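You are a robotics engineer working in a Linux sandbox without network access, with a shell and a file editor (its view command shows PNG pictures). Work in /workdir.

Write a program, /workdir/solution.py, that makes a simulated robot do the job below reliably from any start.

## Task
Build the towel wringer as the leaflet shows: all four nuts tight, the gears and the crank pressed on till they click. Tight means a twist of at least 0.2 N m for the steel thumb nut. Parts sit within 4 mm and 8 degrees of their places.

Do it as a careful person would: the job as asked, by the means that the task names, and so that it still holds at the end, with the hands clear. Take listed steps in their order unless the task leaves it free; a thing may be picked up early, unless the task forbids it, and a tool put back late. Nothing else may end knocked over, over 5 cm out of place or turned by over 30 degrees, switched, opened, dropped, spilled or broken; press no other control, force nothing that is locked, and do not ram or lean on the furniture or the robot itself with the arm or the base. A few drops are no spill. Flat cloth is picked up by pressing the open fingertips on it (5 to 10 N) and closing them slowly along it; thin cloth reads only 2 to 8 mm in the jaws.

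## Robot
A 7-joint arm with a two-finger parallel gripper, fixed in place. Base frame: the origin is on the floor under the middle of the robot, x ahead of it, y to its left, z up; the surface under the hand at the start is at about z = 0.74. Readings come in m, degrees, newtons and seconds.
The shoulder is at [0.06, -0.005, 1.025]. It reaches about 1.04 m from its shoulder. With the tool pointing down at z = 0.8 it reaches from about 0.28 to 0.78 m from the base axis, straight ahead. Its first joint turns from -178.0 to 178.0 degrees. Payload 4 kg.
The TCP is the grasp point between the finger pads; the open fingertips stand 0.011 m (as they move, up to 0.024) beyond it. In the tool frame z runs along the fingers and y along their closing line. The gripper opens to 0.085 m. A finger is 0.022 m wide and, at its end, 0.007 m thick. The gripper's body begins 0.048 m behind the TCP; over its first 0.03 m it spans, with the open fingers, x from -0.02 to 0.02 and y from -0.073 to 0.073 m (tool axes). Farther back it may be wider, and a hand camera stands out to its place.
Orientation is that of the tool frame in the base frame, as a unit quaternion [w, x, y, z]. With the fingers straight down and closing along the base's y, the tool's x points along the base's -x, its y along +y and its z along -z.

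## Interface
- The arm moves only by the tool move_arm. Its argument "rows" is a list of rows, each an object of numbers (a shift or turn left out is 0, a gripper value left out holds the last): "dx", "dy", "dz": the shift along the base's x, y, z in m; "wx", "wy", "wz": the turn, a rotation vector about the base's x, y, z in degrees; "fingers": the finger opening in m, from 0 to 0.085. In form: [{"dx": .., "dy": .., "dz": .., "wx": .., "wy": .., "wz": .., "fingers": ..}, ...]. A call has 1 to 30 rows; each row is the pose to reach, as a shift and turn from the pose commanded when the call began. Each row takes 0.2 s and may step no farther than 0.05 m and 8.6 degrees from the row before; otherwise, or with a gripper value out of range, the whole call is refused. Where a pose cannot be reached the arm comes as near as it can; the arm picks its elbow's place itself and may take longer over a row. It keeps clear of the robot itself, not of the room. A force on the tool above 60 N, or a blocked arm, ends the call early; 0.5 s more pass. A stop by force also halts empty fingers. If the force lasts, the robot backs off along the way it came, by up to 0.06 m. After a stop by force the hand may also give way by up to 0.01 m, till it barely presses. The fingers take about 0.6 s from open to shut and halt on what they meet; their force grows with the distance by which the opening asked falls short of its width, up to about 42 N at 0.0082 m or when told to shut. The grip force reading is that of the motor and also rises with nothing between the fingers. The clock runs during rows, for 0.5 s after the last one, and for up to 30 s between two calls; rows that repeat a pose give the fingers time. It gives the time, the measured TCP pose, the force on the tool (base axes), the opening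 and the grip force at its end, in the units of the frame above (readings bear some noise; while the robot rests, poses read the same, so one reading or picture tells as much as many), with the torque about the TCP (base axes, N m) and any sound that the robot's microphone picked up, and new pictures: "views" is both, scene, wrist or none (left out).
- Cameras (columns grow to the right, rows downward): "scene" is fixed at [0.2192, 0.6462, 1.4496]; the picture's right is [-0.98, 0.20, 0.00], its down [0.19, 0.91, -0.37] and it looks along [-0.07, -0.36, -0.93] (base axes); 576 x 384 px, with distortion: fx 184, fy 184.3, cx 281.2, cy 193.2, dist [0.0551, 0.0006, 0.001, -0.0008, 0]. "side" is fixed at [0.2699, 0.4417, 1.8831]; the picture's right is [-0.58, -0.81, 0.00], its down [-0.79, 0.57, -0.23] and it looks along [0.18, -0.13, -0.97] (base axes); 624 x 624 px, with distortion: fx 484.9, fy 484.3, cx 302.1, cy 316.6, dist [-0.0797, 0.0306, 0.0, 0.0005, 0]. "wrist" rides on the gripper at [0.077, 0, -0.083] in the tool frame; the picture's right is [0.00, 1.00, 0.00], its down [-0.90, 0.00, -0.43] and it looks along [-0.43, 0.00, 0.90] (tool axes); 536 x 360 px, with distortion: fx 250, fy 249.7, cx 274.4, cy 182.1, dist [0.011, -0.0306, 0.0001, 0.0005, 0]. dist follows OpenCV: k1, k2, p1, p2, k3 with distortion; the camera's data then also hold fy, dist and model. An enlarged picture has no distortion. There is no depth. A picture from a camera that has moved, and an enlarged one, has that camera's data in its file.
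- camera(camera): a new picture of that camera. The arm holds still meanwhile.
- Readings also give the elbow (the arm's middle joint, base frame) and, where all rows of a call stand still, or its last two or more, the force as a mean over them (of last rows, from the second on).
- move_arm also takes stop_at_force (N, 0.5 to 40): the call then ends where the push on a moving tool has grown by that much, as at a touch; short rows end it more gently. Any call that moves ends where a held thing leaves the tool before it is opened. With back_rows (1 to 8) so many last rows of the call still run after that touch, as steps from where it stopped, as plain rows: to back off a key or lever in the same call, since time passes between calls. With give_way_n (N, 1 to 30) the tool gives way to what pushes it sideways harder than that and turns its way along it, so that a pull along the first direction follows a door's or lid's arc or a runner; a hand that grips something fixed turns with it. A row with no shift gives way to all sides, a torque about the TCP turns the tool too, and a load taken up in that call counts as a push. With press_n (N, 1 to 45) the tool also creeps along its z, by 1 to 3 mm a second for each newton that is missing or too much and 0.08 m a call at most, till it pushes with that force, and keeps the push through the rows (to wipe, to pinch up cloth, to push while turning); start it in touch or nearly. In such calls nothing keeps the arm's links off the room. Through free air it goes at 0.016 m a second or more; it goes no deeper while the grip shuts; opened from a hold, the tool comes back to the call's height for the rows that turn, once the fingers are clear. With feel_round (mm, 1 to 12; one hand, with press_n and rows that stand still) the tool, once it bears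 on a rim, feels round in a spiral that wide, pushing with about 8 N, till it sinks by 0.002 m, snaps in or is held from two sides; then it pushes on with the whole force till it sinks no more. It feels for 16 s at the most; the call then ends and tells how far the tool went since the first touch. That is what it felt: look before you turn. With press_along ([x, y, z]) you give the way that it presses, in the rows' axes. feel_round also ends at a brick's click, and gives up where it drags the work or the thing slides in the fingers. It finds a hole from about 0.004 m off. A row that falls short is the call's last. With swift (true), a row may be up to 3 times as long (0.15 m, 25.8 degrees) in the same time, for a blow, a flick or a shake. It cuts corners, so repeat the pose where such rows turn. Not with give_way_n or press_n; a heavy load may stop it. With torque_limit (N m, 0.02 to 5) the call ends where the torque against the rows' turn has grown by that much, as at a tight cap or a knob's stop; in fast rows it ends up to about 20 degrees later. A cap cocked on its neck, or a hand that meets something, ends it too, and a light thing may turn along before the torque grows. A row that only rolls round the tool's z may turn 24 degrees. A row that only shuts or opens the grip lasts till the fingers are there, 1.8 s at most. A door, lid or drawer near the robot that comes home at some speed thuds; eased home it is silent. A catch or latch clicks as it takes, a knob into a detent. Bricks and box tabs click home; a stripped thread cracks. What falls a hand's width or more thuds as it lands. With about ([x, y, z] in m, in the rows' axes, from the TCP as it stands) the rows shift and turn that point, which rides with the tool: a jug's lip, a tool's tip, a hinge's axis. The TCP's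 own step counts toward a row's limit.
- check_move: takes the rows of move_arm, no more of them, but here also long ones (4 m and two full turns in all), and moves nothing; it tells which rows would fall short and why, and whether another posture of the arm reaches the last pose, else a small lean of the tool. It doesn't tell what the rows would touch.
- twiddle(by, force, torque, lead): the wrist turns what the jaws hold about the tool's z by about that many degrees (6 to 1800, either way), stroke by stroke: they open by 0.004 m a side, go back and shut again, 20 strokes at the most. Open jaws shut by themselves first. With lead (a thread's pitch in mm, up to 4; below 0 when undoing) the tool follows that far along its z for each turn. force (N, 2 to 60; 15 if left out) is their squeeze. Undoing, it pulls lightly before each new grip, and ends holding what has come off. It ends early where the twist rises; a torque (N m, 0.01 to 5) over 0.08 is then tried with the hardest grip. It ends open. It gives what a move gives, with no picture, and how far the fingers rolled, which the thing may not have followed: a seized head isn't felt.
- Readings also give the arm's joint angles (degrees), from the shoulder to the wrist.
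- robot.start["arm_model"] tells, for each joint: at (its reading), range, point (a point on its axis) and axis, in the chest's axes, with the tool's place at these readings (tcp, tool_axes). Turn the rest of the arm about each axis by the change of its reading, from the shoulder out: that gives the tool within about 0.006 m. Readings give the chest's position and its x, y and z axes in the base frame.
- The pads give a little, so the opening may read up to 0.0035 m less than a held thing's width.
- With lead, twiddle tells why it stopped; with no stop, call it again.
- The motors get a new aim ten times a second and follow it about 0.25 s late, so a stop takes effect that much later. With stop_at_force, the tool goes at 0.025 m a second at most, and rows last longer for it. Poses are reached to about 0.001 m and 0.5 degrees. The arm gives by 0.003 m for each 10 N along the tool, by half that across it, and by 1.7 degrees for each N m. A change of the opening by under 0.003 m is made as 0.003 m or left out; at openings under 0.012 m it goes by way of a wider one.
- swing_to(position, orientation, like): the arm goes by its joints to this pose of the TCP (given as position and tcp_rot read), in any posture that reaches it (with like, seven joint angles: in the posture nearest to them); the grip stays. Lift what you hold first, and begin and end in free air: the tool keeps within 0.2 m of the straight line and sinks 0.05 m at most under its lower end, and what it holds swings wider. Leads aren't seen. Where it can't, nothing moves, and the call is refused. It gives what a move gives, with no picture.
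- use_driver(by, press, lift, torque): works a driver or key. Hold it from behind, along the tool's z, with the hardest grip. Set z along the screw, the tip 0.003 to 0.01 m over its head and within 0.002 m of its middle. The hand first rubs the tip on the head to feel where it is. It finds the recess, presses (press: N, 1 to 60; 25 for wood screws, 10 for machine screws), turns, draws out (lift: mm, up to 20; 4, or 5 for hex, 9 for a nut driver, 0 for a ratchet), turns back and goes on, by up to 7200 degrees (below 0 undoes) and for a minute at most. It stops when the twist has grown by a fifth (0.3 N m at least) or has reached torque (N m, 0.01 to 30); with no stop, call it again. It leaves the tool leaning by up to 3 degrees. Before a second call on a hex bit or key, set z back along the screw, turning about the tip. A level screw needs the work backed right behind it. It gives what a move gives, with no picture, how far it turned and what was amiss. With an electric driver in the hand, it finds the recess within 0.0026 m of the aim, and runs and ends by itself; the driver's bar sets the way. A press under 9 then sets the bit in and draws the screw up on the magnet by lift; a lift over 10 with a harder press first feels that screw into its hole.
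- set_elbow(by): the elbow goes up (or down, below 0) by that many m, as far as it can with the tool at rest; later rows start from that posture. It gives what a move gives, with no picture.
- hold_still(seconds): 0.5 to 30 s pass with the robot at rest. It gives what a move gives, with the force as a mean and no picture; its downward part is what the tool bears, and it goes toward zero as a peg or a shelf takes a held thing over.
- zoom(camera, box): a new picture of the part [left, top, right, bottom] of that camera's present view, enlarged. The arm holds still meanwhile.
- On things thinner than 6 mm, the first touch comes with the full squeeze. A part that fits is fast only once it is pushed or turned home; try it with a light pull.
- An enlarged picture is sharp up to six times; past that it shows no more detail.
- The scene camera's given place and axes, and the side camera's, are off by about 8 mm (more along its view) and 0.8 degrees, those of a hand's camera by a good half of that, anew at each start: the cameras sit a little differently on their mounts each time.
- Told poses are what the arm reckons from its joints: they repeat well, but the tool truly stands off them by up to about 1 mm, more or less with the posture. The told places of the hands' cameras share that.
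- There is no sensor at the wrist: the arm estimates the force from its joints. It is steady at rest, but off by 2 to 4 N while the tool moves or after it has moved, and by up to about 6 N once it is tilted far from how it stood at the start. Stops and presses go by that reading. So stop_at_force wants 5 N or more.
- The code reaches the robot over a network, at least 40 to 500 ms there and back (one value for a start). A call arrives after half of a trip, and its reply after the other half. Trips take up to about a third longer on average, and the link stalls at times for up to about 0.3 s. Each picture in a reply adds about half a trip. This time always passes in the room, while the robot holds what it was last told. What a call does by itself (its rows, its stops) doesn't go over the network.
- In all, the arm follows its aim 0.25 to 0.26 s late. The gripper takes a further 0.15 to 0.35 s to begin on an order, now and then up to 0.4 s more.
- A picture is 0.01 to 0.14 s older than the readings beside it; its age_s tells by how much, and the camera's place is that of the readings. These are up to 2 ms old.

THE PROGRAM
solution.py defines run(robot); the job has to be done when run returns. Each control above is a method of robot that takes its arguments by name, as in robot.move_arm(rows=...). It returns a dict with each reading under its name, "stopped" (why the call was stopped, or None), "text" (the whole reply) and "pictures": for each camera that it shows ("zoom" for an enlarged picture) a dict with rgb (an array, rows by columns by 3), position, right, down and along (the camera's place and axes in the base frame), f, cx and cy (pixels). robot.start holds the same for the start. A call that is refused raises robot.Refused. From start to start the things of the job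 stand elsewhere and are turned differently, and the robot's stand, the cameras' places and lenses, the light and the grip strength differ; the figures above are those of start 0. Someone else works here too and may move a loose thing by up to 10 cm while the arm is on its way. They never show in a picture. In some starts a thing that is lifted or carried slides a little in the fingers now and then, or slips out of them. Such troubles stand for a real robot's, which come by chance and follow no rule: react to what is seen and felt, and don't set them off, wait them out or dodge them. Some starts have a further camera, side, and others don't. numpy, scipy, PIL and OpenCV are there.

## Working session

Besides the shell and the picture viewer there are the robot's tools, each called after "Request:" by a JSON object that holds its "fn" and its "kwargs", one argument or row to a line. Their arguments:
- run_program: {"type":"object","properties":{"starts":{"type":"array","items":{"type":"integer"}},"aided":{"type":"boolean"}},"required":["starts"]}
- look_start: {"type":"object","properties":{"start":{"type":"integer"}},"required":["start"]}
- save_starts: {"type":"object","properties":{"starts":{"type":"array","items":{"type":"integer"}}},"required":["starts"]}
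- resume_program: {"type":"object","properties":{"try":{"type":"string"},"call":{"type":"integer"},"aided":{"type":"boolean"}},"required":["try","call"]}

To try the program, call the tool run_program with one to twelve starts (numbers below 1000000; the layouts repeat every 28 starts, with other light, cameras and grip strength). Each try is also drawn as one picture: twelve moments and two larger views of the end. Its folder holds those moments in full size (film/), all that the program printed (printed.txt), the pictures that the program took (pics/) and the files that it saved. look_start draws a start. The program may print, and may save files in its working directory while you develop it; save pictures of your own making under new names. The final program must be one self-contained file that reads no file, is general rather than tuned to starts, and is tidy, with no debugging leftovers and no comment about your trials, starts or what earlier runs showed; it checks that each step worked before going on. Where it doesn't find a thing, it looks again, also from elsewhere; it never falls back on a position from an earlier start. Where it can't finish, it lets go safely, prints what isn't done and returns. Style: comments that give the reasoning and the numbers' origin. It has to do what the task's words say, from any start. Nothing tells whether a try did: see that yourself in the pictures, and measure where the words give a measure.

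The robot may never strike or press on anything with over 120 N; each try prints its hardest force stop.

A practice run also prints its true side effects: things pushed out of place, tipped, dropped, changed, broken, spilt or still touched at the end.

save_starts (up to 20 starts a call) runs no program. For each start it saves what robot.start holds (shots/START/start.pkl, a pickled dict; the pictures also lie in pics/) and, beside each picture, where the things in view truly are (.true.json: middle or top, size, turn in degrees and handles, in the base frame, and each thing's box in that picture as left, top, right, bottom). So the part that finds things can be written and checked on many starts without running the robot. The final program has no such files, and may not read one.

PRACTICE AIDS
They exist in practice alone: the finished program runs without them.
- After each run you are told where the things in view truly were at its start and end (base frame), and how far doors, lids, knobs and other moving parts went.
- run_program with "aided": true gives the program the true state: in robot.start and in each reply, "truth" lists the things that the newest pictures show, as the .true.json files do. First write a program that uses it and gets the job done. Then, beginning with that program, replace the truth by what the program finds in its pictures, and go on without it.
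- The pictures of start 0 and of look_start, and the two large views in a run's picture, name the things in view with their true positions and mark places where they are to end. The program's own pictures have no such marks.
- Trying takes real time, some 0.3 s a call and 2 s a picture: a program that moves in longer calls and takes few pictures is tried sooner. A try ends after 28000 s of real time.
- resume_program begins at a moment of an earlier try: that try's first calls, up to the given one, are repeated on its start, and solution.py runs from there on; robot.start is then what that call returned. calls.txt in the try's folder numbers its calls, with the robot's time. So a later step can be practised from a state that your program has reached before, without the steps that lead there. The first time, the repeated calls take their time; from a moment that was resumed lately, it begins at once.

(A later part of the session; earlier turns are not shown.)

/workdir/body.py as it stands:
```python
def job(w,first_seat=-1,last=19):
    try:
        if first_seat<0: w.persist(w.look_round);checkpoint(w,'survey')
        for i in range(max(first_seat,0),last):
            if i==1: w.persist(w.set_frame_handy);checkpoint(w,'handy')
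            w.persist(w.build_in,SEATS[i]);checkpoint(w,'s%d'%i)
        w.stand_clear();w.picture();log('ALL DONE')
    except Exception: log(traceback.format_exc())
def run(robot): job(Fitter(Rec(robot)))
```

```bash
cd /workdir && ls runs/070_start200 runs/070_start200/film | head -40; wc -l src/*.py; cat mk.sh fin.sh ev.sh
```

```text
runs/070_start200:
calls.txt
film
film.png
log.txt
meta.pkl
pics
printed.txt
solution.py
state_s0.txt
state_survey.txt

runs/070_start200/film:
00_0s.png
01_24s.png
02_39s.png
03_67s.png
04_92s.png
05_120s.png
06_160s.png
07_193s.png
08_220s.png
09_274s.png
10_306s.png
11_354s.png
   185 src/a_geom.py
   247 src/b_view.py
   270 src/c_parts.py
   214 src/d_arm.py
   140 src/e_scene.py
   321 src/f_grasp.py
   414 src/g_look.py
   181 src/h_work.py
   495 src/i_build.py
  2467 total
cd /workdir; cat src/*.py devhead.py body.py > solution.py
cd /workdir; cat src/*.py | grep -vE '^ +log\(' > solution.py; python -c "compile(open('solution.py').read(),'s','exec')"; wc -l solution.py; awk 'length>100' solution.py; grep -nE '[^.]\blog\(' solution.py
# usage: ev.sh run : events per start
for d in /workdir/runs/$(printf %03d $1)_start*; do echo "#### $(basename $d) $(grep -c SLID $d/log.txt) slid"; awk '/^== checkpoint/{last=$3} /^take /{n=$2" "$3} /TROUBLE|NOT SEATED|SLID|FELT|ALL DONE|Error|^slide|frame again|crack|thud|left the tool|missing \[.+\]|REFUSED|leant/{l=$0; gsub(/ +/," ",l); if(l~/left the tool/) l=$1" "$2" LEFT THE TOOL"; if(l~/REFUSED/) l=$1" "$2" REFUSED"; if($0~/thud/) l=l" THUD"; if($0~/crack/) l=$1" CRACK"; print "  "NR" >"last" ("n") "substr(l,1,120)}' $d/log.txt; done
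```

```bash
cd /workdir && sed -n 180,262p runs/070_start200/log.txt | cut -c1-200; sed -n 1,135p src/i_build.py
```

```text
FELT to 1.5
  #106 move_arm {'rows': 4, 'stop_at_force': 7} t 242.1 [ 674.5 -248.6  781. ] F [1.6, 1.3, 0.2] w 54.8 43.1 q [-31, 56, -3, 70, -18, 45, 69]  
feel [-0.   -0.   -2.52] left 2.4
  #107 move_arm {'rows': 4, 'stop_at_force': 7} t 243.6 [ 674.7 -248.9  780.9] F [-0.4, 1.7, 0.3] w 54.8 42.2 q [-31, 56, -3, 70, -18, 45, 70] stopped in row 4: the force on the tool changed by as muc
feel [-0.  -0.  -2.9] left 5.2
slid to 1.2 of -1.5
  #108 move_arm {'rows': 1} t 245.1 [ 674.7 -248.9  780.9] F [-0.4, 1.8, -0.3] w 63.1 0.1 q [-31, 56, -3, 70, -18, 45, 70]  {'mean force': [-0.37, 1.81, -0.1]}
  #109 move_arm {'rows': 4, 'stop_at_force': 15} t 247.7 [ 675.3 -248.8  826.1] F [0.1, 1.2, -2.7] w 63.1 0.0 q [-31, 53, -3, 68, -18, 50, 68]  
  #110 zoom pic 60
close_up drip pan [ 654.84 -260.48  753.16] [-0.25  0.08  1.07] [-0.91 -0.42 -0.11] 0.57 0.96
  #111 move_arm {'rows': 1} t 250.6 [ 675.3 -248.6  825.8] F [0.1, 1.1, -2.7] w 0.0 34.2 q [-31, 53, -3, 68, -18, 50, 68]  {'mean force': [0.1, 1.11, -2.71]}
route 1 159.99999999999977
  #112 move_arm {'rows': 5} t 252.5 [ 675.  -248.9  900. ] F [1.0, -0.5, -1.8] w 0.0 34.6 q [-30, 48, -2, 64, -16, 59, 64]  
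  #113 swing_to {'like': [-26.22, 63.13, 0.0, 27.88, 0.0, 88.98, -35.61]} t 258.5 [ 678.3 -305.1  899.6] F [-0.8, 0.6, -0.7] w 0.0 34.6 q [-26, 63, 2, 28, -2, 89, -35]  
  #114 move_arm {'rows': 7, 'stop_at_force': 15} t 262.8 [ 678.9 -303.9  812.6] F [-0.1, 1.6, -0.7] w 0.0 34.4 q [-26, 66, 2, 38, -2, 76, -35]  
  #115 move_arm {'rows': 3, 'stop_at_force': 15} t 264.6 [ 678.6 -304.1  787.2] F [-0.3, 0.2, -1.3] w 0.0 34.2 q [-26, 67, 2, 40, -2, 73, -35]  
  #116 move_arm {'rows': 16, 'stop_at_force': 7} t 268.4 [ 679.2 -304.   776. ] F [-0.6, 2.1, 2.9] w 0.0 34.7 q [-26, 68, 1, 40, -1, 72, -35]  
feel [ -0.  -0. -15.] left 3.7
  #117 move_arm {'rows': 4, 'stop_at_force': 15} t 270.6 [ 678.7 -303.7  808.1] F [-1.1, 2.0, -2.9] w 0.0 34.4 q [-26, 66, 1, 39, -1, 75, -35]  
  #118 move_arm {'rows': 5, 'stop_at_force': 15} t 273.5 [ 655.6 -259.7  811.4] F [-0.1, 1.6, -1.4] w 0.0 34.1 q [-23, 59, 1, 53, -1, 68, -38]  
  #119 move_arm {'rows': 3, 'stop_at_force': 15} t 275.3 [ 655.4 -260.   786.6] F [-0.3, 1.8, -0.1] w 0.0 34.7 q [-23, 61, 1, 54, -1, 65, -38]  
  #120 move_arm {'rows': 16, 'stop_at_force': 7} t 278.7 [ 656.  -260.2  780. ] F [-0.6, 0.7, -0.1] w 0.0 34.5 q [-23, 61, 1, 54, -1, 65, -38] stopped in row 14: the force on the tool changed by as mu
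  #121 move_arm {'rows': 10, 'stop_at_force': 7} t 280.6 [ 655.7 -260.   779.9] F [-0.6, 0.6, 0.1] w 0.0 34.3 q [-23, 61, 1, 55, -1, 64, -38] stopped in row 7: the force on the tool changed by as much
feel [ -0.  -0. -15.] left 8.1
  #122 move_arm {'rows': 4, 'stop_at_force': 15} t 282.8 [ 655.8 -260.   814.9] F [-0.4, 0.8, -1.6] w 0.0 33.8 q [-23, 59, 1, 54, -1, 68, -38]  
pan at [3.73 8.09]
== checkpoint s0 call 122 real 614
slide [-101.18  -16.78    0.  ] [  0.   0. -10.] ['thumb nut']
take thumb nut 0.1 [ 440.02 -260.28  747.59] [ 0.    0.   28.41] [ 0.  0. -1.] 14.0 0
  #123 move_arm {'rows': 1} t 291.0 [ 655.7 -260.   814.9] F [-0.3, 0.8, -1.6] w 40.0 0.1 q [-23, 59, 1, 54, -1, 68, -38]  {'mean force': [-0.31, 0.82, -1.61]}
route 1 250.0
  #124 move_arm {'rows': 10} t 293.9 [ 655.7 -260.6  989.3] F [-1.1, -0.8, -1.8] w 40.0 0.1 q [-23, 53, 2, 32, -2, 94, -38]  
  #125 swing_to {'like': [-34.41, 23.36, 0.0, 87.46, 0.0, 69.18, -25.6]} t 297.2 [ 439.1 -260.3  990.4] F [1.9, 0.3, -1.4] w 40.0 0.0 q [-33, 23, 2, 88, -1, 69, -24]  
  #126 move_arm {'rows': 13, 'stop_at_force': 15} t 304.7 [ 441.1 -260.   823. ] F [0.2, 0.6, -0.9] w 40.0 0.0 q [-33, 36, 2, 101, -2, 43, -24]  
  #127 zoom pic 61
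close_up thumb nut [ 440.07 -260.55  740.09] [ 0.06 -0.27 -0.  ] [-0.   -0.    0.02] 0.75 0.98
  #128 move_arm {'rows': 3, 'stop_at_force': 15} t 306.5 [ 440.4 -259.9  803.4] F [-0.6, 0.3, -2.3] w 40.0 0.1 q [-33, 38, 2, 102, -2, 40, -24]  
  #129 move_arm {'rows': 10, 'stop_at_force': 7} t 309.0 [ 439.9 -260.1  768. ] F [-0.5, 0.6, 1.2] w 40.0 0.1 q [-34, 42, 1, 103, -1, 35, -25]  
feel [  0.  -0. -35.] left -0.4
  #130 zoom pic 62
close_up thumb nut [ 439.94 -260.45  740.09] [-0.13  0.09 -0.  ] [-0.   -0.    0.02] 0.78 0.00
  #131 move_arm {'rows': 1} t 310.4 [ 440.  -260.3  768.3] F [-0.6, 0.6, 1.3] w 24.0 42.9 q [-34, 42, 1, 103, -1, 35, -25]  {'mean force': [-0.52, 0.62, 1.3]}
gripped thumb nut 24.0 [-0.43 -0.26 -0.15]
  #132 move_arm {'rows': 5, 'stop_at_force': 20} t 312.1 [ 440.3 -260.   776.4] F [-0.9, -0.2, -2.0] w 24.0 42.5 q [-34, 41, 1, 103, -1, 36, -25]  
feel [0. 0. 8.] left 0.0
  #133 move_arm {'rows': 3, 'stop_at_force': 15} t 314.1 [ 440.4 -260.   806.3] F [-0.7, 1.3, -1.8] w 24.0 42.6 q [-34, 38, 1, 102, -1, 40, -25]  
  #134 zoom pic 63
hold [ 0.2  0.1 -0. ] [-0.   0.3  0. ] 0.85 [-0.1 -0.2  1.2] [ -0. -20.  -0.] 0.45
route 1 160.0
  #135 move_arm {'rows': 6} t 316.0 [ 440.5 -260.1  885.7] F [-0.2, 1.1, -3.7] w 0.0 34.7 q [-34, 30, 2, 98, -1, 52, -25] stopped in row 5: the held thing left the tool; the commanded pose is now the 
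TROUBLE a move through free air ended early (stopped in row 5: the held thing left the tool; the commanded pose is now the measured one)
  #136 move_arm {'rows': 1} t 316.8 [ 440.5 -260.2  885.7] F [-0.6, 1.7, -4.0] w 0.0 34.2 q [-34, 30, 2, 98, -1, 52, -25]  {'mean force': [-0.55, 1.64, -3.92]}
  #137 move_arm {'rows': 1} t 318.0 [ 440.5 -260.2  885.7] F [-0.6, 1.7, -4.0] w 34.0 0.0 q [-34, 30, 2, 98, -1, 52, -25]  {'mean force': [-0.58, 1.65, -4.0]}
  #138 move_arm {'rows': 16, 'stop_at_force': 15} t 327.7 [ 497.  -180.3 1084.1] F [1.3, -1.5, -3.5] w 34.0 0.0 q [-28, 14, -8, 84, 2, 71, -2]  
  #139 move_arm {'rows': 1} t 329.1 [ 497.  -180.4 1083.8] F [1.4, -1.5, -3.5] w 85.2 0.0 q [-28, 14, -8, 84, 2, 71, -2]  {'mean force': [1.39, -1.54, -3.5]}
  #140 camera pic 64
  #141 move_arm {'rows': 7} t 331.2 [ 408.4 -318.6 1082.7] F [2.0, 0.7, -1.4] w 85.2 0.0 q [-41, 14, 2, 85, -1, 70, 1]  
  #142 camera pic 65
candidate thumb nut 0.55 [428.22 -76.54 752.49]
  #143 move_arm {'rows': 7} t 334.9 [ 496.9 -180.6 1083.6] F [-0.4, -1.8, -0.9] w 85.2 0.1 q [-27, 14, -6, 84, 2, 70, -2]  
  #144 zoom pic 66
close_up thumb nut [420.87 -84.69 752.49] [-1.83 -3.07 -0.  ] [ 0.   -0.    2.23] 0.45 1.00
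  #145 move_arm {'rows': 7} t 337.2 [ 407.8 -318.2 1082.6] F [-1.4, 2.5, -0.9] w 85.2 0.0 q [-42, 14, 0, 85, 0, 70, 0]  
  #146 zoom pic 67
close_up thumb nut [420.87 -84.69 752.49] [ 0. -0. -0.] [ 0.   -0.    0.02] 0.45 1.00
route 1 342.65855060276954
  #147 swing_to {'like': [1.77, 13.96, 0.0, 83.81, -0.0, 72.8, 0.0]} t 340.2 [ 523.7   14.6 1085.5] F [1.2, -1.1, -1.8] w 85.2 0.1 q [2, 14, 0, 84, 0, 73, 0]  
  #148 camera pic 68
  #149 zoom pic 69
close_up thumb nut [420.01 -83.83 752.49] [-0.86  0.86 -0.  ] [ 0.   -0.    0.06] 0.26 0.99
  #150 move_arm {'rows': 9} t 343.1 [ 474.4 -204.7 1085.6] F [1.3, 2.2, -0.5] w 85.2 0.1 q [-17, 14, 12, 84, -4, 73, 4]  
  #151 camera pic 70
  #152 zoom pic 71
close_up thumb nut [420.01 -83.82 752.49] [-0.    0.01  0.  ] [ 0.   -0.   -0.01] 0.18 0.99
lie [0.23 0.2  0.18 0.17 0.17 0.16 0.16 0.16] 0.12586075340464525 [ -1.     0.    -0.   752.49]
candidate thumb nut 0.54 [ 452.65 -223.18  747.59]
  #153 move_arm {'rows': 3} t 350.9 [ 496.7 -180.5 1083.6] F [0.7, -1.0, -0.9] w 85.2 0.0 q [-15, 14, 11, 84, -3, 71, 3]  
  #154 zoom pic 72
close_up thumb nut [ 451.5  -222.44  740.09] [-1.16  0.74  0.  ] [-0. -0. -0.] 0.50 1.00
  #155 move_arm {'rows': 7} t 353.4 [ 407.3 -319.3 1082.2] F [1.1, 2.6, -3.5] w 85.2 0.1 q [-28, 14, 19, 85, -6, 71, 6]  
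  #156 zoom pic 73
close_up thumb nut [ 451.31 -222.84  740.09] [-0.19 -0.4  -0.  ] [-0. -0. -0.] 0.47 1.00
lie [0.6 0.6 0.6 0.6 0.6 0.6 0.6 0.6] 0.4242758366589269 [ -0.    -0.    -1.   755.09]


# ---------------------------------------------------------------------------------------------
# Keeping track of the frame, and bringing things within reach.
# ---------------------------------------------------------------------------------------------

class Arranger(Handler):
    """Moves what the hand can't work at where it stands."""

    def measure_frame(self, views, near):
        """Refine the frame's pose, above all near a point; tells whether it seems to be there."""
        frame = self.scene.frame
        self.past(views, frame)

        def fitted(way):
            pose, support = fit(views, FRAME.shape, frame.pose @ shift(*way),
                                (1.2, 1.2, 0.4, 0.001, 0.001, 0.15), (3, 2, 1.2, 0.7), shift(*near))
            return shift(z=frame.pose[2, 3]) @ levelled(pose), support - 0.08 * any(way)

        pose, support = fitted(0 * X)
        if support < PLAIN - 0.05:
            pose, support = max(map(fitted, 3 * np.array([0 * X, X, -X, Y, -Y])), key=second)
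        shown = sum(len(match.points) for match in matches_of(views, FRAME.shape, pose, 1))
        log("frame", *[x for d in [shift(*-near) @ pose @ inv(frame.pose) @ shift(*near)] for x in (d[:2, 3], rotvec_of(d)[2:])], "%.2f" % support, shown)
        # The arm's own error is about 1 mm; more than that is believed of a clear view only.
        moved = norm(apply(pose @ inv(frame.pose), near) - near)
        if support > PLAIN - (0.11 if moved < 1 else 0.03):
            self.scene.move(frame, pose)
        return shown < 30 or support > FRAME.sure

    def find_frame_again(self):
        """Find the frame near where it was, with the same end at its +x."""
        scene, frame, before = self.scene, self.scene.frame, self.scene.frame.pose
        bearing, radius = from_shoulder(frame.centre)
        places = [(bearing + aside, radius) for aside in (14, -14)]
        views = [view for _, view in self.look_from(places)]

        def fitted(guess, doubt=ON_TABLE, reaches=(6, 4, 2, 1.5)):
            scene.move(frame, guess)
            return fit(self.past(views, frame, self.held), FRAME.shape, guess, doubt, reaches)

        guesses = [pose for view in views for _, pose in scan(view, FRAME, shift(z=scene.table))]
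        best = max((fitted(max(likes(FRAME, guess), key=lambda like: like[:, 0] @ before[:, 0]))
                    for guess in [before] + guesses), key=second)
        # Its many parallel edges can hold a fit a few mm beside the truth, so a poor fit is tried
        # again from round about.
        nudges = np.diag([8, 8, 0, 0, 0, 4])[[0, 1, 5]]
        for nudge in 2 * [*nudges, *-nudges]:
            if best[1] < PLAIN:
                best = max(best, fitted(best[0] @ motion(nudge)), key=second)
        pose, support = best
        log("frame again", (pose - before)[:3, 3], rotvec_of(pose @ inv(before)), support)
        scene.move(frame, pose if support > FRAME.sure else before)
        if support <= FRAME.sure:
            raise Trouble("the frame is not to be seen")
        views = [view for place in places[::-1] if self.look_from([place])
                 for view in self.upright_views(pose)]
        pose, support = fitted(pose, (2, 2, 0.4, 0.001, 0.001, 1), (4, 3, 2, 1.2, 0.8))
        log("frame fine", (pose - frame.pose)[:3, 3], rotvec_of(pose @ inv(frame.pose)), support)
        scene.move(frame, shift(z=before[2, 3]) @ levelled(pose))

    def slide_frame(self, way):
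        """Grip the frame, slide it through the given poses and look where it has come to stand."""
        arm, frame = self.arm, self.scene.frame
        steps = [pose @ inv(way[0]) for pose in way]
        grip = inv(frame.pose) @ way[0] @ frame_grip(way)
        self.open_to(WIDE_OPEN)
        self.travel(frame.pose @ grip @ shift(z=-60))
        for _ in range(2):
            if not self.measure_frame([self.picture()], arm.pose[:3, 3]):
                return self.find_frame_again()
            self.ease(frame.pose @ grip @ shift(z=-15))
        if self.feel(-15 * Z, 2) > 1.5:
            raise Trouble("the fingers met something on their way to the frame")
        arm.grip(0)
        if abs(arm.opening - FRAME_GRASP.width) < 3:
            tools = [step @ arm.aim for step in steps]
            # At 10 mm and 3 degrees a second, the heavy frame stays in the grip.
            arm.follow([pose for start, end in zip(tools, tools[1:])
                        for pose in between(start, end, 2, 0.6)])
            self.scene.move(frame, shift(z=frame.pose[2, 3]) @ levelled(arm.pose @ inv(grip)))
        arm.grip(WIDE_OPEN)
        self.ease(arm.aim @ shift(z=-70))
        self.find_frame_again()

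    def set_frame_handy(self):
        """Settle which end gets the gears; where neither can be worked at, slide the frame."""
        scene, frame = self.scene, self.scene.frame
        for _ in range(10):
            for spare, pose in itertools.product((40, 20, 0), likes(FRAME, frame.pose)):
                if handy(scene, pose, spare):
                    return scene.move(frame, pose)      # what is in by now is alike end for end
            way, blocking = plan_slide(scene)
            log("slide", (way[-1] - way[0])[:3, 3], rotvec_of(way[-1] @ inv(way[0])), [t.kind.name for t in blocking])
            if blocking:
                self.clear_away(blocking[0], [(BUILT, pose) for pose in way[::2]])
            else:
                self.slide_frame(way)
        raise Trouble("the frame could not be brought within reach")

    def clear_away(self, thing, taken):
        """Put a thing somewhere else than where the bodies taken are going to be."""
        crowded = copy.copy(self.scene)
        crowded.fixtures = crowded.fixtures + taken
        for pose in stopovers(crowded, thing, thing.kind.laid[::-1]):
            plan = plan_move(self.scene, thing, thing.pose, pose)
            if plan:
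                self.take(plan)
                return self.put_down(plan.place)
        raise Trouble(f"a {thing.kind.name} is in the frame's way")

    def draw_near(self, boards):
        """Hook a board by its far edge and draw it to the near end of its rack; tells if it did."""
        arm, scene = self.arm, self.scene
        board = min(boards, key=lambda board: from_shoulder(board.centre)[1])
        away = board.centre - SHOULDER
        board.pose = max(likes(BOARD, board.pose), key=lambda like: like[:3, 1] @ away)
        pull = max([-apply(inv(board.pose), pose[:3, 3])[1]
                    for shape, pose in scene.fixtures if shape is FIXTURES[BOARD]], default=0)
        if pull <= 15:
            return False
        self.open_to(WIDE_OPEN)
        for lean, along in itertools.product(range(25, 56, 5), (0, 25, -25)):
            # The fingertips' lower edges go 6 mm below its top, their sides 5 mm beyond its edge.
            hook = (shift(along, 27 + 6 * np.tan(np.radians(lean)), 2) @ turn(lean * X)
                    @ from_axes(Y, X, -Z, 0 * Z) @ shift(11, 0, -fingertip(WIDE_OPEN)))
            way = board.pose @ [shift(z=40) @ hook, hook, shift(y=-pull - 5) @ hook]
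            joints = best_posture(way[0])
            if follows(joints, way) and joints[3] > 20 and self.passable(way[:2], 1):
                break
        else:
            return False
        log("draw", lean, along, pull)
        self.travel(way[0])
        board.pose = self.close_up(board)[0]
```

View /workdir/runs/070_start200/film.png

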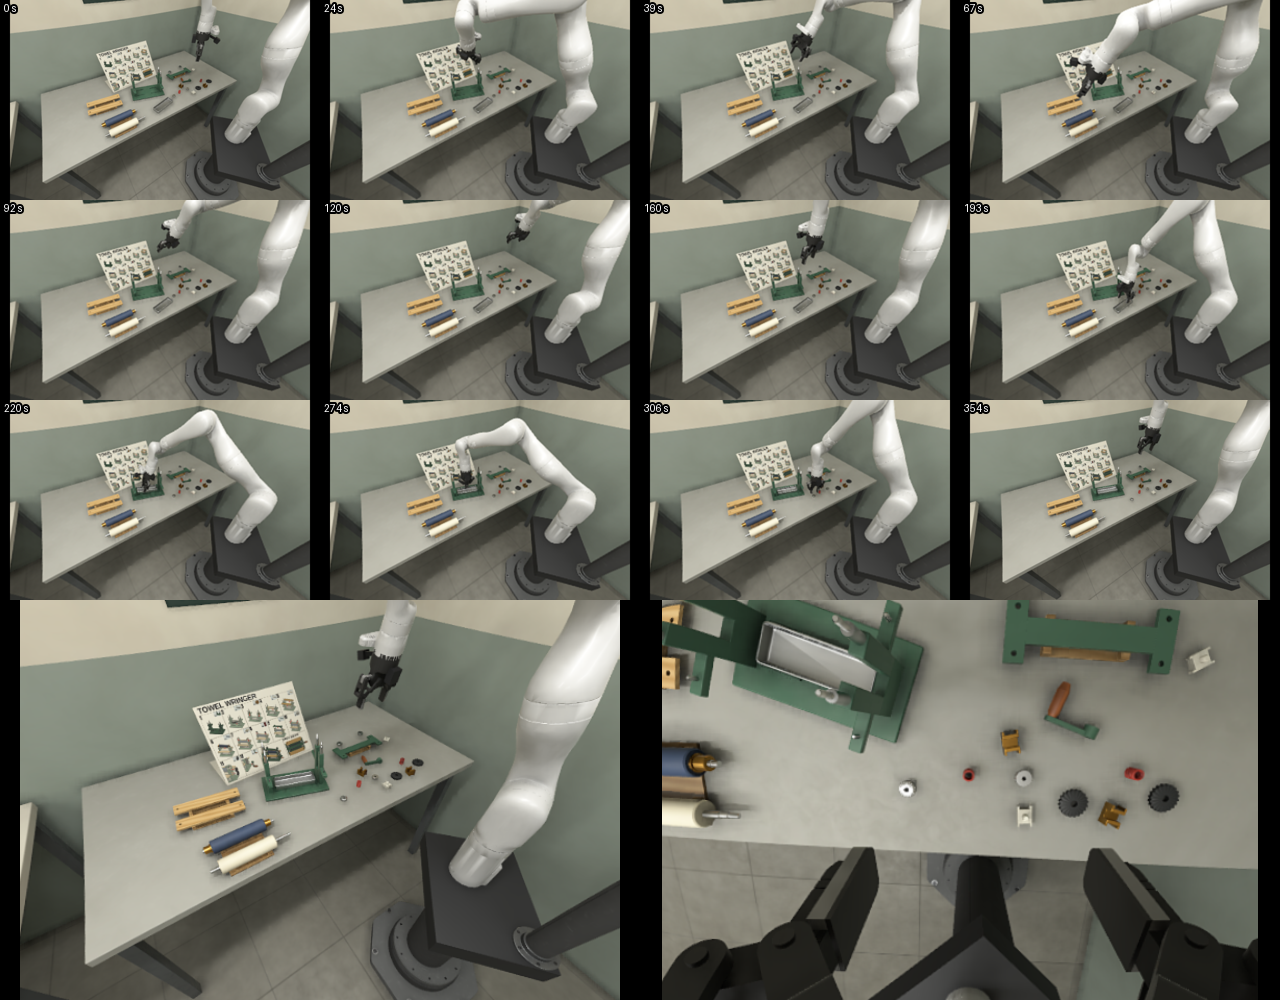

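```bash
cd /workdir && cat src/f_grasp.py src/h_work.py
```

```text
# ---------------------------------------------------------------------------------------------
# Where the parts go, and how to hold them for it.
# ---------------------------------------------------------------------------------------------

class Seat:
    """A part's place in the frame's axes; the gears are at the frame's +x end.

    The part comes in against the direction out, and can first catch on something entry mm from
    home. Where the hand can't follow it all the way, it may slide the last drop mm by itself.
    The last thread mm are screwed.
    """

    def __init__(self, kind, pose, entry, drop=0, thread=0, out=Z):
        self.kind, self.pose, self.out = kind, pose, out
        self.entry, self.drop, self.thread = entry, drop, thread


LOWER_SHAFT, UPPER_SHAFT = shift(z=82.5) @ turn(90 * Y), shift(z=126.5) @ turn(90 * Y)

# In the leaflet's order. The heights are the parts' sizes added up.
SEATS = [Seat(PAN, shift(z=12), 5),
         *[Seat(BLOCK, shift(s * UPRIGHT_X, 0, 65), 88, drop=24) for s in SIDES],
         Seat(LOWER_ROLLER, LOWER_SHAFT, 30),
         *[Seat(BOARD, shift(0, s * PEG_Y, 95), 13) for s in SIDES],
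         Seat(UPPER_ROLLER, UPPER_SHAFT, 36),
         *[Seat(SADDLE, shift(s * UPRIGHT_X, 0, 138), 15, drop=10) for s in SIDES],
         *[Seat(SPRING, shift(s * UPRIGHT_X, 0, 152), 10) for s in SIDES],
         Seat(BRIDGE, shift(z=180), 22),
         *[Seat(NUT, shift(*at, 188), 14, thread=6) for at in STUDS],
         Seat(GEAR, shift(113) @ LOWER_SHAFT, 31, out=X),
         Seat(GEAR, shift(113) @ UPPER_SHAFT, 12, out=X),
         Seat(CRANK, shift(127.5) @ LOWER_SHAFT, 16, out=X)]

Grasp = namedtuple("Grasp", "pose width point cost")    # pose: the tool's, in the part's axes
# The part's pose, the tool's in its axes, and the mm by which the fingers open and the part falls.
Station = namedtuple("Station", "pose tool play drop")
Plan = namedtuple("Plan", "cost thing grasp pick place")

# The hand stops this far short of a grasp to look: small parts are then clear of the fingers.
STAND_OFF = shift(z=-55)


def pinches(point, closing, approach, width, depths, cost=0.0, leans=range(-180, 180, 15),
            lean_cost=0.02, lead=0):
    """Grasps round a point: leaning about the closing line, with the tips depths beyond it.

    On a low part, leaning pads go on by up to lead mm, so that their lowest corners bear on it.
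    """
    grasps = []
    for side, lean, (rank, depth) in itertools.product(SIDES, leans, enumerate(depths)):
        pose = (from_axes(np.cross(side * closing, approach), side * closing, approach, point)
                @ shift(np.copysign(lead * np.sin(np.radians(2 * lean)), lean)) @ turn(lean * Y)
                @ shift(z=depth - fingertip(width)))
        grasps.append(Grasp(pose, width, np.array(point, float),
                            cost + 0.5 * rank + lean_cost * min(abs(lean), 60)))
    return grasps


def bar_pinches(middle, along, approach, width, depths, offsets, rolls=(0,)):
    """Grasps across a long part, best near its middle and with the nearer end well in view."""
    grasps = []
    for offset, roll in itertools.product(offsets, rolls):
        rolled = apply(turn(roll * along), approach)
        # Rolled, the tips go deeper, so that the upper one still bears on the part.
        deeper = np.add(depths, width / 2 * np.sin(np.radians(abs(roll))))
        for grasp in pinches(middle + offset * along, np.cross(rolled, along), rolled, width,
                             deeper, abs(offset) / 30 + abs(roll) / 3, range(-50, 51, 10), 0.01):
            ends = apply(inv(grasp.pose @ CAMERA), middle + np.outer(SIDES, 115 * along))
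            shown = np.all(ends[:, 1] > -0.68 * ends[:, 2])     # below the picture's upper edge
            grasps.append(grasp._replace(cost=grasp.cost + 2 * (not shown)))
    return grasps


GRASPS = {
    PAN: bar_pinches(11 * Z, X, -Z, 54, (2, -2), (0, 15, 30)),
    BLOCK: (pinches(13 * Z, X, -Z, 23, (-2, 4)) + pinches(13 * Z, Y, -Z, 34, (4, -2), 1)
            + pinches(13 * Z, Z, X, 26, (4, -2), 1)),
    LOWER_ROLLER: bar_pinches(3 * Z, Z, X, 44, (12, 7), (0, 10, -10)),
    UPPER_ROLLER: bar_pinches(0 * Z, Z, X, 44, (12, 7), (0, 10, -10)),
    BOARD: bar_pinches(4 * Z, X, -Z, 44, (8, 5, 2, -0.5), (0, 20, 35, 90),
                       rolls=(0, 5, -5, 10, -10, 15, -15)),
    SADDLE: pinches(9.3 * Z, X, -Z, 23, (2, -1)) + pinches(9.3 * Z, Y, -Z, 34, (4, -1), 1),
    SPRING: pinches(13 * Z, X, -Z, 17.5, (3, -1)),
    BRIDGE: bar_pinches(4 * Z, X, -Z, 32, (8, 5, 2, -1), (0, 15, 28)),
    NUT: pinches(9.5 * Z, X, -Z, 25.5, (5, 2, -1, -5.5), lead=7),
    GEAR: pinches(5 * Z, X, -Z, 44, (3, 0, -2.5, -6), lead=8),
    CRANK: (pinches(8 * Z, Y, -Z, 22, (3, 1, -2), lead=8) + pinches(8 * Z, Z, X, 16, (5, 1), 2)
            + pinches(61 * X + 30 * Z, X, -Z, 18.5, (8, 4, 1, -2), 1)),
}


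def likes(kind, pose):
    """The poses in which a kind looks the same as in this one."""
    return [pose @ turn(angle * Z) for angle in range(0, 360, kind.period or 10)]


def reaches(poses, grasp):
    """(effort, part's pose) for those of the poses at which the arm can hold the grasp."""
    found = []
    for pose in poses:
        tool = pose @ grasp.pose
        joints = best_posture(tool) if tool[2, 2] < -0.2 else None
        if joints is not None:
            found.append((strain(joints) + 1 + tool[2, 2] + 3 * abs(tool[2, 1]), pose))
    return sorted(found, key=first)


def finger_play(scene, thing, pose, tool, width, way, plays):
    """The first of plays by which the fingers can be open round a thing and on the way off it."""
    def roomy(opening, shares):
        # 1.2 mm is a little more than the arm's error.
        return all(scene.room(hand_bodies(shift(*share * way) @ tool, opening), thing,
                              enough=2) >= 1.2 for share in shares)

    if roomy(width, [0]) and follows(best_posture(tool),
                                     [shift(*share * way) @ tool for share in (0.3, 0.6, 1)]):
        for play in plays:
            if (gap(hand_bodies(tool, width + play), [(thing.kind.shape, pose)], 2) >= 1.5
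                    and roomy(width + play, (0, 0.1, 0.25, 0.45, 0.7, 1))):
                return play
    return None


def picks_of(scene, thing, grasp, reached):
    """(effort, Station) for those of the reached poses at which the fingers get at a thing."""
    # A small thing in a tight spot may be taken askew: the jaws turn it square as they shut.
    lying = thing.kind is SPRING and any(abs(pose[2, 2]) < 0.5 for _, pose in reached)
    skews = (0, 12, -12, 24, -24) if lying or thing.kind in (BLOCK, SADDLE) else (0,)
    for skew, blind, (effort, pose) in itertools.product(skews, (False, True), reached):
        tool = turn(skew * Z, apply(pose, grasp.point)) @ pose @ grasp.pose
        if (apply(tool, finger_shape(round(grasp.width)).corners)[:, 2].min() < scene.table
                or thing.bars(tool) or scene.screens(thing, pose, tool @ STAND_OFF) != blind):
            continue
        play = finger_play(scene, thing, pose, tool, grasp.width, -60 * tool[:3, 2],
                           np.array([14, 9, 5]) + abs(skew) / 2)
        if play:
            hand = [body for back in (0, 25, 50)
                    for body in hand_bodies(tool @ shift(z=-back), grasp.width)]
            tight = 10 - gap(hand, scene.obstacles(thing), 10)
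            yield (effort + (14 - play) / 8 + tight / 6 + abs(skew) / 2 + 2 * blind,
                   Station(pose, inv(pose) @ tool, play, 0))


def places_of(scene, thing, grasp, reached, seat):
    """(effort, Station) for those of the reached poses at which the fingers can leave a thing."""
    out, entry = (scene.frame.pose[:3, :3] @ seat.out, seat.entry) if seat else (Z, 10)
    drops = range(0, seat.drop + 1, 2) if seat else [0]
    for (effort, pose), drop in itertools.product(reached, drops):
        held = shift(z=drop) @ pose
        play = finger_play(scene, thing, held, held @ grasp.pose, grasp.width, (entry + 30) * out,
                           plays=[8])
        if play:
            lined_up = shift(*(entry + 8) * out) @ pose
            blind = bool(seat) and scene.screens(thing, lined_up, lined_up @ grasp.pose)
            yield effort + drop / 12 + 2 * blind, Station(pose, grasp.pose, play, drop)


def plan_move(scene, thing, start, goal, seat=None):
    """The best Plan to take a thing from start to goal (its seat, or a place on the table)."""
    kind = thing.kind
    starts, goals = likes(kind, start), likes(kind, goal)
    options = []
    for grasp in GRASPS[kind]:
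        # A nut is turned about the tool's z; the crank is pushed on by its hub.
        if seat and (kind is NUT and grasp.pose[2, 2] > -0.999 or kind is CRANK and grasp.point[0]):
            continue
        picks = reaches(starts, grasp)
        places = picks and reaches(goals, grasp)
        if places:
            options.append((grasp.cost + picks[0][0] + places[0][0], grasp, picks, places))
    best = None
    for hope, grasp, picks, places in sorted(options, key=first):
        if best and hope > best.cost - 0.2:
            break
        pick = min(itertools.islice(picks_of(scene, thing, grasp, picks), 3),
                   key=first, default=None)
        place = pick and next(places_of(scene, thing, grasp, places, seat), None)
        if place and (not best or grasp.cost + pick[0] + place[0] < best.cost):
            best = Plan(grasp.cost + pick[0] + place[0], thing, grasp, pick[1], place[1])
    return best


def free_spots(scene, thing):
    """Spots in easy reach with the most room round them. Amid the kit, there is surely table."""
    spots = np.array([around_shoulder(bearing, radius, scene.table)
                      for bearing in range(-88, 89, 4) for radius in range(400, 641, 30)])
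    spots = spots[depth_in(scene.extent, spots) > 15]
    room = np.min([shape.distance(apply(inv(pose), spots + height * Z)) - height / 2
                   for shape, pose in scene.obstacles(thing) for height in (5, 90)], axis=0)
    merit = np.minimum(room, thing.kind.shape.radius + 50) - norm(spots - thing.centre, axis=1) / 25
    chosen = []
    for spot in spots[np.argsort(-merit)]:
        if all(norm(spot - other) > 55 for other in chosen):
            chosen.append(spot)
    return chosen[:5]


def stopovers(scene, thing, rests):
    """Poses in which a thing can be put down, the handiest first."""
    kind = thing.kind
    for spot, rest in itertools.product(free_spots(scene, thing), rests):
        period = (kind.period or 1) if abs(rest[2, 2]) > 0.99 else 360
        for yaw in range(0, period, 45):
            pose = (shift(*spot) @ turn((from_shoulder(spot)[0] + yaw) * Z)
                    @ shift(*-apply(rest, kind.shape.centre)[:2]) @ rest)
            if gap([(kind.shape, pose)], scene.obstacles(thing)) > 12:
                yield pose


def plan_stopover(scene, thing, seat):
    """A Plan that puts a thing down where it can be gripped anew for its seat, or None."""
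    kind = thing.kind
    if not any(any(picks_of(scene, thing, grasp, reaches(likes(kind, thing.pose), grasp)))
               for grasp in GRASPS[kind]):
        return None

    def by_way_of(rests, onward):
        # The cheapest of the first few stopovers that lead on, and the costs from ten that do.
        options, costs = [], []
        for pose in stopovers(scene, thing, rests):
            cost = onward(pose)
            if cost < np.inf:
                costs.append((cost, pose))
                plan = plan_move(scene, thing, thing.pose, pose)
                options += [(plan.cost + cost, plan)] if plan else []
            if len(options) == 6 or options and len(costs) >= 16:
                break
        return min(options, key=first, default=(0, None))[1], sorted(costs[:10], key=first)

    def cost_of(start, goal, seat=None):
        plan = plan_move(scene, thing, start, goal, seat)
        return plan.cost if plan else np.inf

    def cost_to_seat(pose):
        return cost_of(pose, scene.frame.pose @ seat.pose, seat)

    def cost_by_lasts(pose):
        costs = (cost + cost_of(pose, last) for cost, last in lasts)
        return next(filter(np.isfinite, costs), np.inf)

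    plan, lasts = by_way_of([kind.rests[len(kind.laid) - 1]], cost_to_seat)
    # What lies on its head, or with its top away from the robot, is stood up in two goes. A gear
    # takes one, since it is put on as it stands on its edge.
    on_a_side = [rest for rest in kind.rests if abs(rest[2, 2]) < 0.1]
    return plan or by_way_of(on_a_side, cost_to_seat if kind is GEAR else cost_by_lasts)[0]


# The frame is slid by a grip across both posts of one upright, with the palm above its studs.
FRAME_GRASP = Grasp(shift(UPRIGHT_X, 0, 164) @ FINGERS_DOWN, 72, np.array([UPRIGHT_X, 0, 150]), 0)
# Drawn sideways there, a plate that bears on its corners turns about this point by itself. A turn
# about any other point takes a torque that wrings the posts out of the fingers.
PIVOT = -130 * X
# The room that the wringer takes once it is built; nothing could be lifted from under its boards.
BUILT = Shape([slab(125, 92, 0, 200)], step=10)


def handy(scene, pose, spare):
    """Whether nuts, gears and crank can be put on a frame at this pose, give or take spare mm."""
    def reached(tools):
        postures = (posture(shift(*way) @ tool) for tool in tools
                    for way in spare * np.array([X, -X, Y, -Y]))
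        return all(joints is not None and joints[3] > 20 for joints in postures)

    def pushes(places, slants):
        # places are the ends of the push as the frame's (x, z); slants are the tool's (dip, spin).
        for dip, spin in slants:
            tools = [pose @ shift(out, 0, height) @ turn(spin * X) @ turn(-dip * Y)
                     @ from_axes(Z, Y, -X, 22 * X) for out, height in places]
            if reached(tools) and scene.room(hand_bodies(tools[0], 52), *scene.things) > 10:
                return True
        return False

    crank = [(CRANK.rough, pose @ shift(out) @ SEATS[-1].pose) for out in (0, 45)]
    return (reached(shift(*at) @ turn(from_shoulder(at)[0] * Z) @ FINGERS_DOWN
                    for at in apply(pose, [(*stud, 255) for stud in STUDS]))
            and pushes(((180, 82), (118, 82), (160, 126)), ((30, 0), (30, 25), (30, -25)))
            and pushes(((182, 82), (135, 82)), ((30, 0), (45, 0)))
            and scene.room(crank, *scene.things) > 5 + spare / 8)


def frame_grip(way):
    """The handier tool pose, in the frame's axes, for sliding it through some poses; or None."""
    options = []
    for roll in (0, 180):
        grip = FRAME_GRASP.pose @ turn(roll * Z)
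        path = [posture(pose @ shift(z=up) @ grip) for pose in way for up in (0, 70)]
        if all(joints is not None for joints in path) and np.ptp(path, axis=0).max() < 180:
            options.append((max(map(strain, path)), grip))
    return min(options, key=first, default=(0, None))[1]


def plan_slide(scene):
    """The least slide that makes the frame handy: its poses, and the loose things in its way.

    Held by one end, it is drawn lengthways, turned, and drawn again. The poses have that end at +x.
    """
    frame, best = scene.frame, None
    riding = [thing for thing in scene.things if thing is frame or thing.built_in is not None]
    small = [thing for thing in scene.things if thing.kind.small and thing not in riding]
    options = [((abs(pull) + abs(more)) / 50 + abs(angle) / 20, start, pull, angle, more)
               for start in likes(FRAME, frame.pose) for pull in range(-80, 201, 20)
               for angle in range(-60, 61, 5) for more in range(-90, 91, 30)]
    for cost, start, pull, angle, more in sorted(options, key=first):
        if best and cost > best[0]:
            break
        end = start @ shift(pull) @ turn(angle * Z, PIVOT) @ shift(more)
        if (depth_in(scene.extent, apply(end, np.outer(SIDES, UPRIGHT_X * X))).min() < -20
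                or not any(handy(scene, pose, 12) for pose in likes(FRAME, end))):
            continue
        way = [start @ shift(a * pull) @ turn(b * angle * Z, PIVOT) @ shift(c * more)
               for a, b, c in np.clip((np.arange(13)[:, None] - (0, 4, 10)) / (4, 6, 2), 0, 1)]
        bodies = [(FRAME.rough, pose) for pose in way] + [(BUILT, end)]
        if frame_grip(way) is not None and gap(bodies, scene.obstacles(*riding, *small)) > 10:
            blocking = [thing for thing in small if gap(bodies, [thing.body]) < 14]
            if not best or cost + 2 * len(blocking) < best[0]:
                best = cost + 2 * len(blocking), way, blocking
    if not best:
        raise Trouble("there is no room to bring the frame within reach")
    return best[1:]


# ---------------------------------------------------------------------------------------------
# Taking things and putting them down.
# ---------------------------------------------------------------------------------------------

TOUCH = 7       # N; the force reading is off by up to 4 N while the arm moves


class Handler(Scout):
    """Grips things, keeps track of how they sit in the fingers, and sets them on the table."""

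    def __init__(self, robot):
        super().__init__(robot)
        self.grasp = self.pick = None       # how and where the held thing was taken
        self.gripped = None     # the pose in the fingers that the held thing is expected to keep

    def feel(self, way, step, force=TOUCH):
        """Shift the tool by way, step mm a row, or till it touches; gives the mm left to go."""
        arm = self.arm
        end, left = arm.aim[:3, 3] + way, norm(way)
        for _ in range(4):
            before, stopped = left, arm.move(shift(*left * unit(way)) @ arm.aim, step,
                                             stop_at_force=force)
            left = (end - arm.pose[:3, 3]) @ unit(way)
            # The reading's drift can stop it too; only a real touch does so twice in one place.
            if not stopped or before - left < 1 or left < 2:
                break
            step = 1 if left < 10 else 2
        log("feel", way, "left %.1f" % left)
        return left

    def find_again(self, thing):
        """Look for a thing that is not where it was: nearby first, then all over the table."""
        self.scene.things.remove(thing)
        stands = self.look_from(places_near(thing.centre, (12, -8)))
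        self.search([thing.kind], stands, fallen=True)
        self.survey([thing.kind], fallen=True)

    def screened(self, thing, pose):
        return self.scene.screens(thing, pose, self.arm.pose, self.camera @ self.mount)

    def check_place(self, thing):
        thing.pose, support, _ = self.close_up(thing)
        if support < 0.9 * thing.kind.sure:
            self.find_again(thing)

    def take(self, plan):
        """Grip a thing as planned and lift it, looking at it till the fingers stand round it."""
        arm, thing, grasp, pick = self.arm, plan.thing, plan.grasp, plan.pick
        thing.pose = pick.pose
        log("take", thing.kind.name, "%.1f" % plan.cost, thing.centre, grasp.pose[:3, 3], grasp.pose[:3, 2], plan.pick.play, plan.place.drop)

        def still_there(within):
            if self.screened(thing, thing.pose):
                return
            pose, support, _ = self.close_up(thing)
            if support < 0.75 * thing.kind.sure or norm((pose - thing.pose)[:3, 3]) > within:
                self.ease(thing.pose @ pick.tool @ STAND_OFF)
                self.find_again(thing)
                for other in self.scene.loose(thing.kind):
                    if norm(other.centre - thing.centre) < 3:       # it only shows badly from here
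                        other.barred = thing.barred + [thing.pose @ pick.tool]
                raise Trouble("it was no longer where it had been seen")
            thing.pose = pose

        self.open_to(grasp.width + pick.play)
        self.travel(thing.pose @ pick.tool @ STAND_OFF)
        still_there(7)
        tool = thing.pose @ pick.tool
        self.ease(tool @ shift(z=-35))
        left = self.feel(35 * tool[:3, 2], 4)
        still_there(2.5 + thing.kind.shape.radius / 60)
        if left > 2.5:
            thing.barred.append(tool)
            self.ease(tool @ STAND_OFF)
            raise Trouble("the fingers met something on their way to it")
        arm.grip(0)
        # The jaws centre it and square it up; along their faces it stays where it lay.
        off = apply(inv(arm.pose) @ thing.pose, grasp.point) - apply(inv(grasp.pose), grasp.point)
        self.held, self.grasp, self.pick = thing, grasp, pick
        self.hold = self.gripped = shift(*off * (1, 0, 1)) @ inv(grasp.pose)
        log("gripped", thing.kind.name, arm.opening, off)
        self.check_grip()
        self.feel(8 * Z, 2, 20)
        above = self.above(arm.aim, arm.joints, arm.aim[2, 3] + 30, aside=50, spare=2, margin=1)
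        self.ease(tool @ STAND_OFF if above is None else tool_pose(above))
        self.measure_hold(squared=norm(rotvec_of(inv(grasp.pose) @ pick.tool)) > 5)

    def holding(self):
        # The pads give by up to 3.5 mm.
        return self.held and -5 < self.arm.opening - self.grasp.width < 3

    def check_grip(self):
        if not self.holding():
            raise Trouble(f"the fingers read {self.arm.opening:.0f} mm, not {self.grasp.width:.0f}")

    def views_of_held(self):
        """A view of a small held thing; for a long one, the whole view and its end enlarged."""
        kind, tool = self.held.kind, self.arm.pose
        if kind.small:
            middle = apply(tool @ self.hold, kind.shape.centre)
            return [self.picture(middle, max(42, kind.shape.radius + 5))]
        ends = apply(self.hold, np.outer(SIDES, 0.8 * kind.shape.half * (kind.shape.half > 70)))
        return [self.picture(), self.picture(apply(tool, ends[np.argmax(ends[:, 0])]), 38)]

    def measure_hold(self, squared=False):
        """Look how the held thing sits in the fingers; gives the views, which show more besides."""
        self.check_grip()
        thing, shape, tool = self.held, self.held.kind.shape, self.arm.pose
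        views = self.past(self.views_of_held(), thing)
        if self.screened(thing, tool @ self.hold):
            return views        # the few edges that show would only mislead
        pinch = tool @ shift(*apply(self.gripped, self.grasp.point))
        down = unit(-tool[2, :3] * (1, 0, 1))
        basis, widely = pinch @ from_axes(np.cross(Y, down), Y, down, 0 * Z), (4, 2.5, 1.5, 0.8)
        if squared:     # as the jaws turned it square, it may have been shoved along them
            self.gripped = inv(tool) @ fit(views, shape, tool @ self.gripped,
                                           (3, 0.01, 0.01, 0.01, 0.01, 0.01), widely, basis)[0]
        roll = 2 if thing.kind is BOARD else 0.3    # gripped aslant, a board may right itself
        loose = min(1, 35 / shape.radius)           # the jaws square up long things well
        # One camera tells depth poorly, so the depth at which the thing was gripped holds, unless
        # the picture is clearly better explained by its having slid.
        doubt = 1.2 * loose, 0.4, 0.01, roll, 0.4, 0.5 * loose
        pose, support = fit(views, shape, tool @ self.gripped, doubt, (2, 1.2, 0.8, 0.6), pinch)
        # A slide goes downward along the pads' faces, and may tilt it about the closing line.
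        local, slides = inv(basis) @ tool @ self.gripped, []
        for far, tilt in itertools.product((0, 4, 9), (0, 4, -4, 10, -10, 20, -20)):
            guess = basis @ motion((0, 0, far, 0, tilt, 0)) @ local
            doubt = 0.3, 0.4, 3 if far else 0.01, roll, 4, 0.3
            slid, better = fit(views, shape, guess, doubt, widely, basis)
            change = inv(basis) @ slid @ inv(local)
            swung = np.radians(abs(rotvec_of(change)[1])) * shape.radius
            if change[2, 3] > -0.5 and max(change[2, 3], swung) > 2:
                slides.append((better, slid))
        better, slid = max(slides, key=first, default=(0, pose))
        log("hold", *[x for p, s in ((pose, support), (slid, better)) for d in [inv(basis) @ p @ inv(tool @ self.gripped) @ basis] for x in (d[:3, 3].round(1), rotvec_of(d).round(1), "%.2f" % s)])
        # Slanting coils, teeth and glints can mimic a slide, so they take more evidence.
        margins = {SPRING: max(0.2, support / 2), GEAR: 0.16, PAN: 0.16}
        if better > support + margins.get(thing.kind, 0.08):
            log("SLID")
            pose, support, self.gripped = slid, better, inv(tool) @ slid
        if support < FAINT:
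            raise Trouble("it does not sit in the fingers as it should")
        self.hold, thing.pose = inv(tool) @ pose, pose
        return views

    def place_for(self, goal, seat=None):
        """The Station at goal for the thing as it now sits in the fingers, or None."""
        grasp = self.grasp._replace(pose=inv(self.gripped))
        reached = reaches(likes(self.held.kind, goal), grasp)
        return next(places_of(self.scene, self.held, grasp, reached, seat), (0, None))[1]

    def has_slid(self):
        change = self.gripped @ self.grasp.pose
        return norm(rotvec_of(change)) > 3 or norm(change[:3, 3]) > 4

    def let_go(self, play):
        self.arm.grip(max(self.grasp.width, self.arm.opening) + play)
        self.held.pose, self.held = self.arm.pose @ self.hold, None

    def put_down(self, place=None):
        """Set the held thing down: at a planned place, else where it lay or where there is room."""
        thing = self.held
        if place is None or self.has_slid():
            goals = itertools.chain([(place or self.pick).pose],
                                    stopovers(self.scene, thing, thing.kind.rests))
            place = next(filter(None, map(self.place_for, goals)), None)
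        # If the hand can't level it, it goes back the way it came, and its old place levels it.
        place = place._replace(tool=inv(self.hold)) if place else self.pick
        tool = place.pose @ place.tool
        sag = max(0, thing.kind.foot(place.pose) - thing.kind.foot(tool @ self.hold))
        # At the end of the arm's reach, the hand can come and go only along the fingers.
        up = -tool[:3, 2] if best_posture(shift(z=40 + sag) @ tool) is None else Z
        self.travel(shift(*(30 + sag) * up) @ tool)
        self.ease(shift(*(10 + sag) * up) @ tool)
        self.feel(-(10.5 + sag) * up, 1.5, TOUCH if sag < 1 else BUMP)
        self.let_go(place.play)
        self.ease(shift(*40 * up) @ self.arm.aim)
        thing.pose = place.pose
        self.check_place(thing)
```

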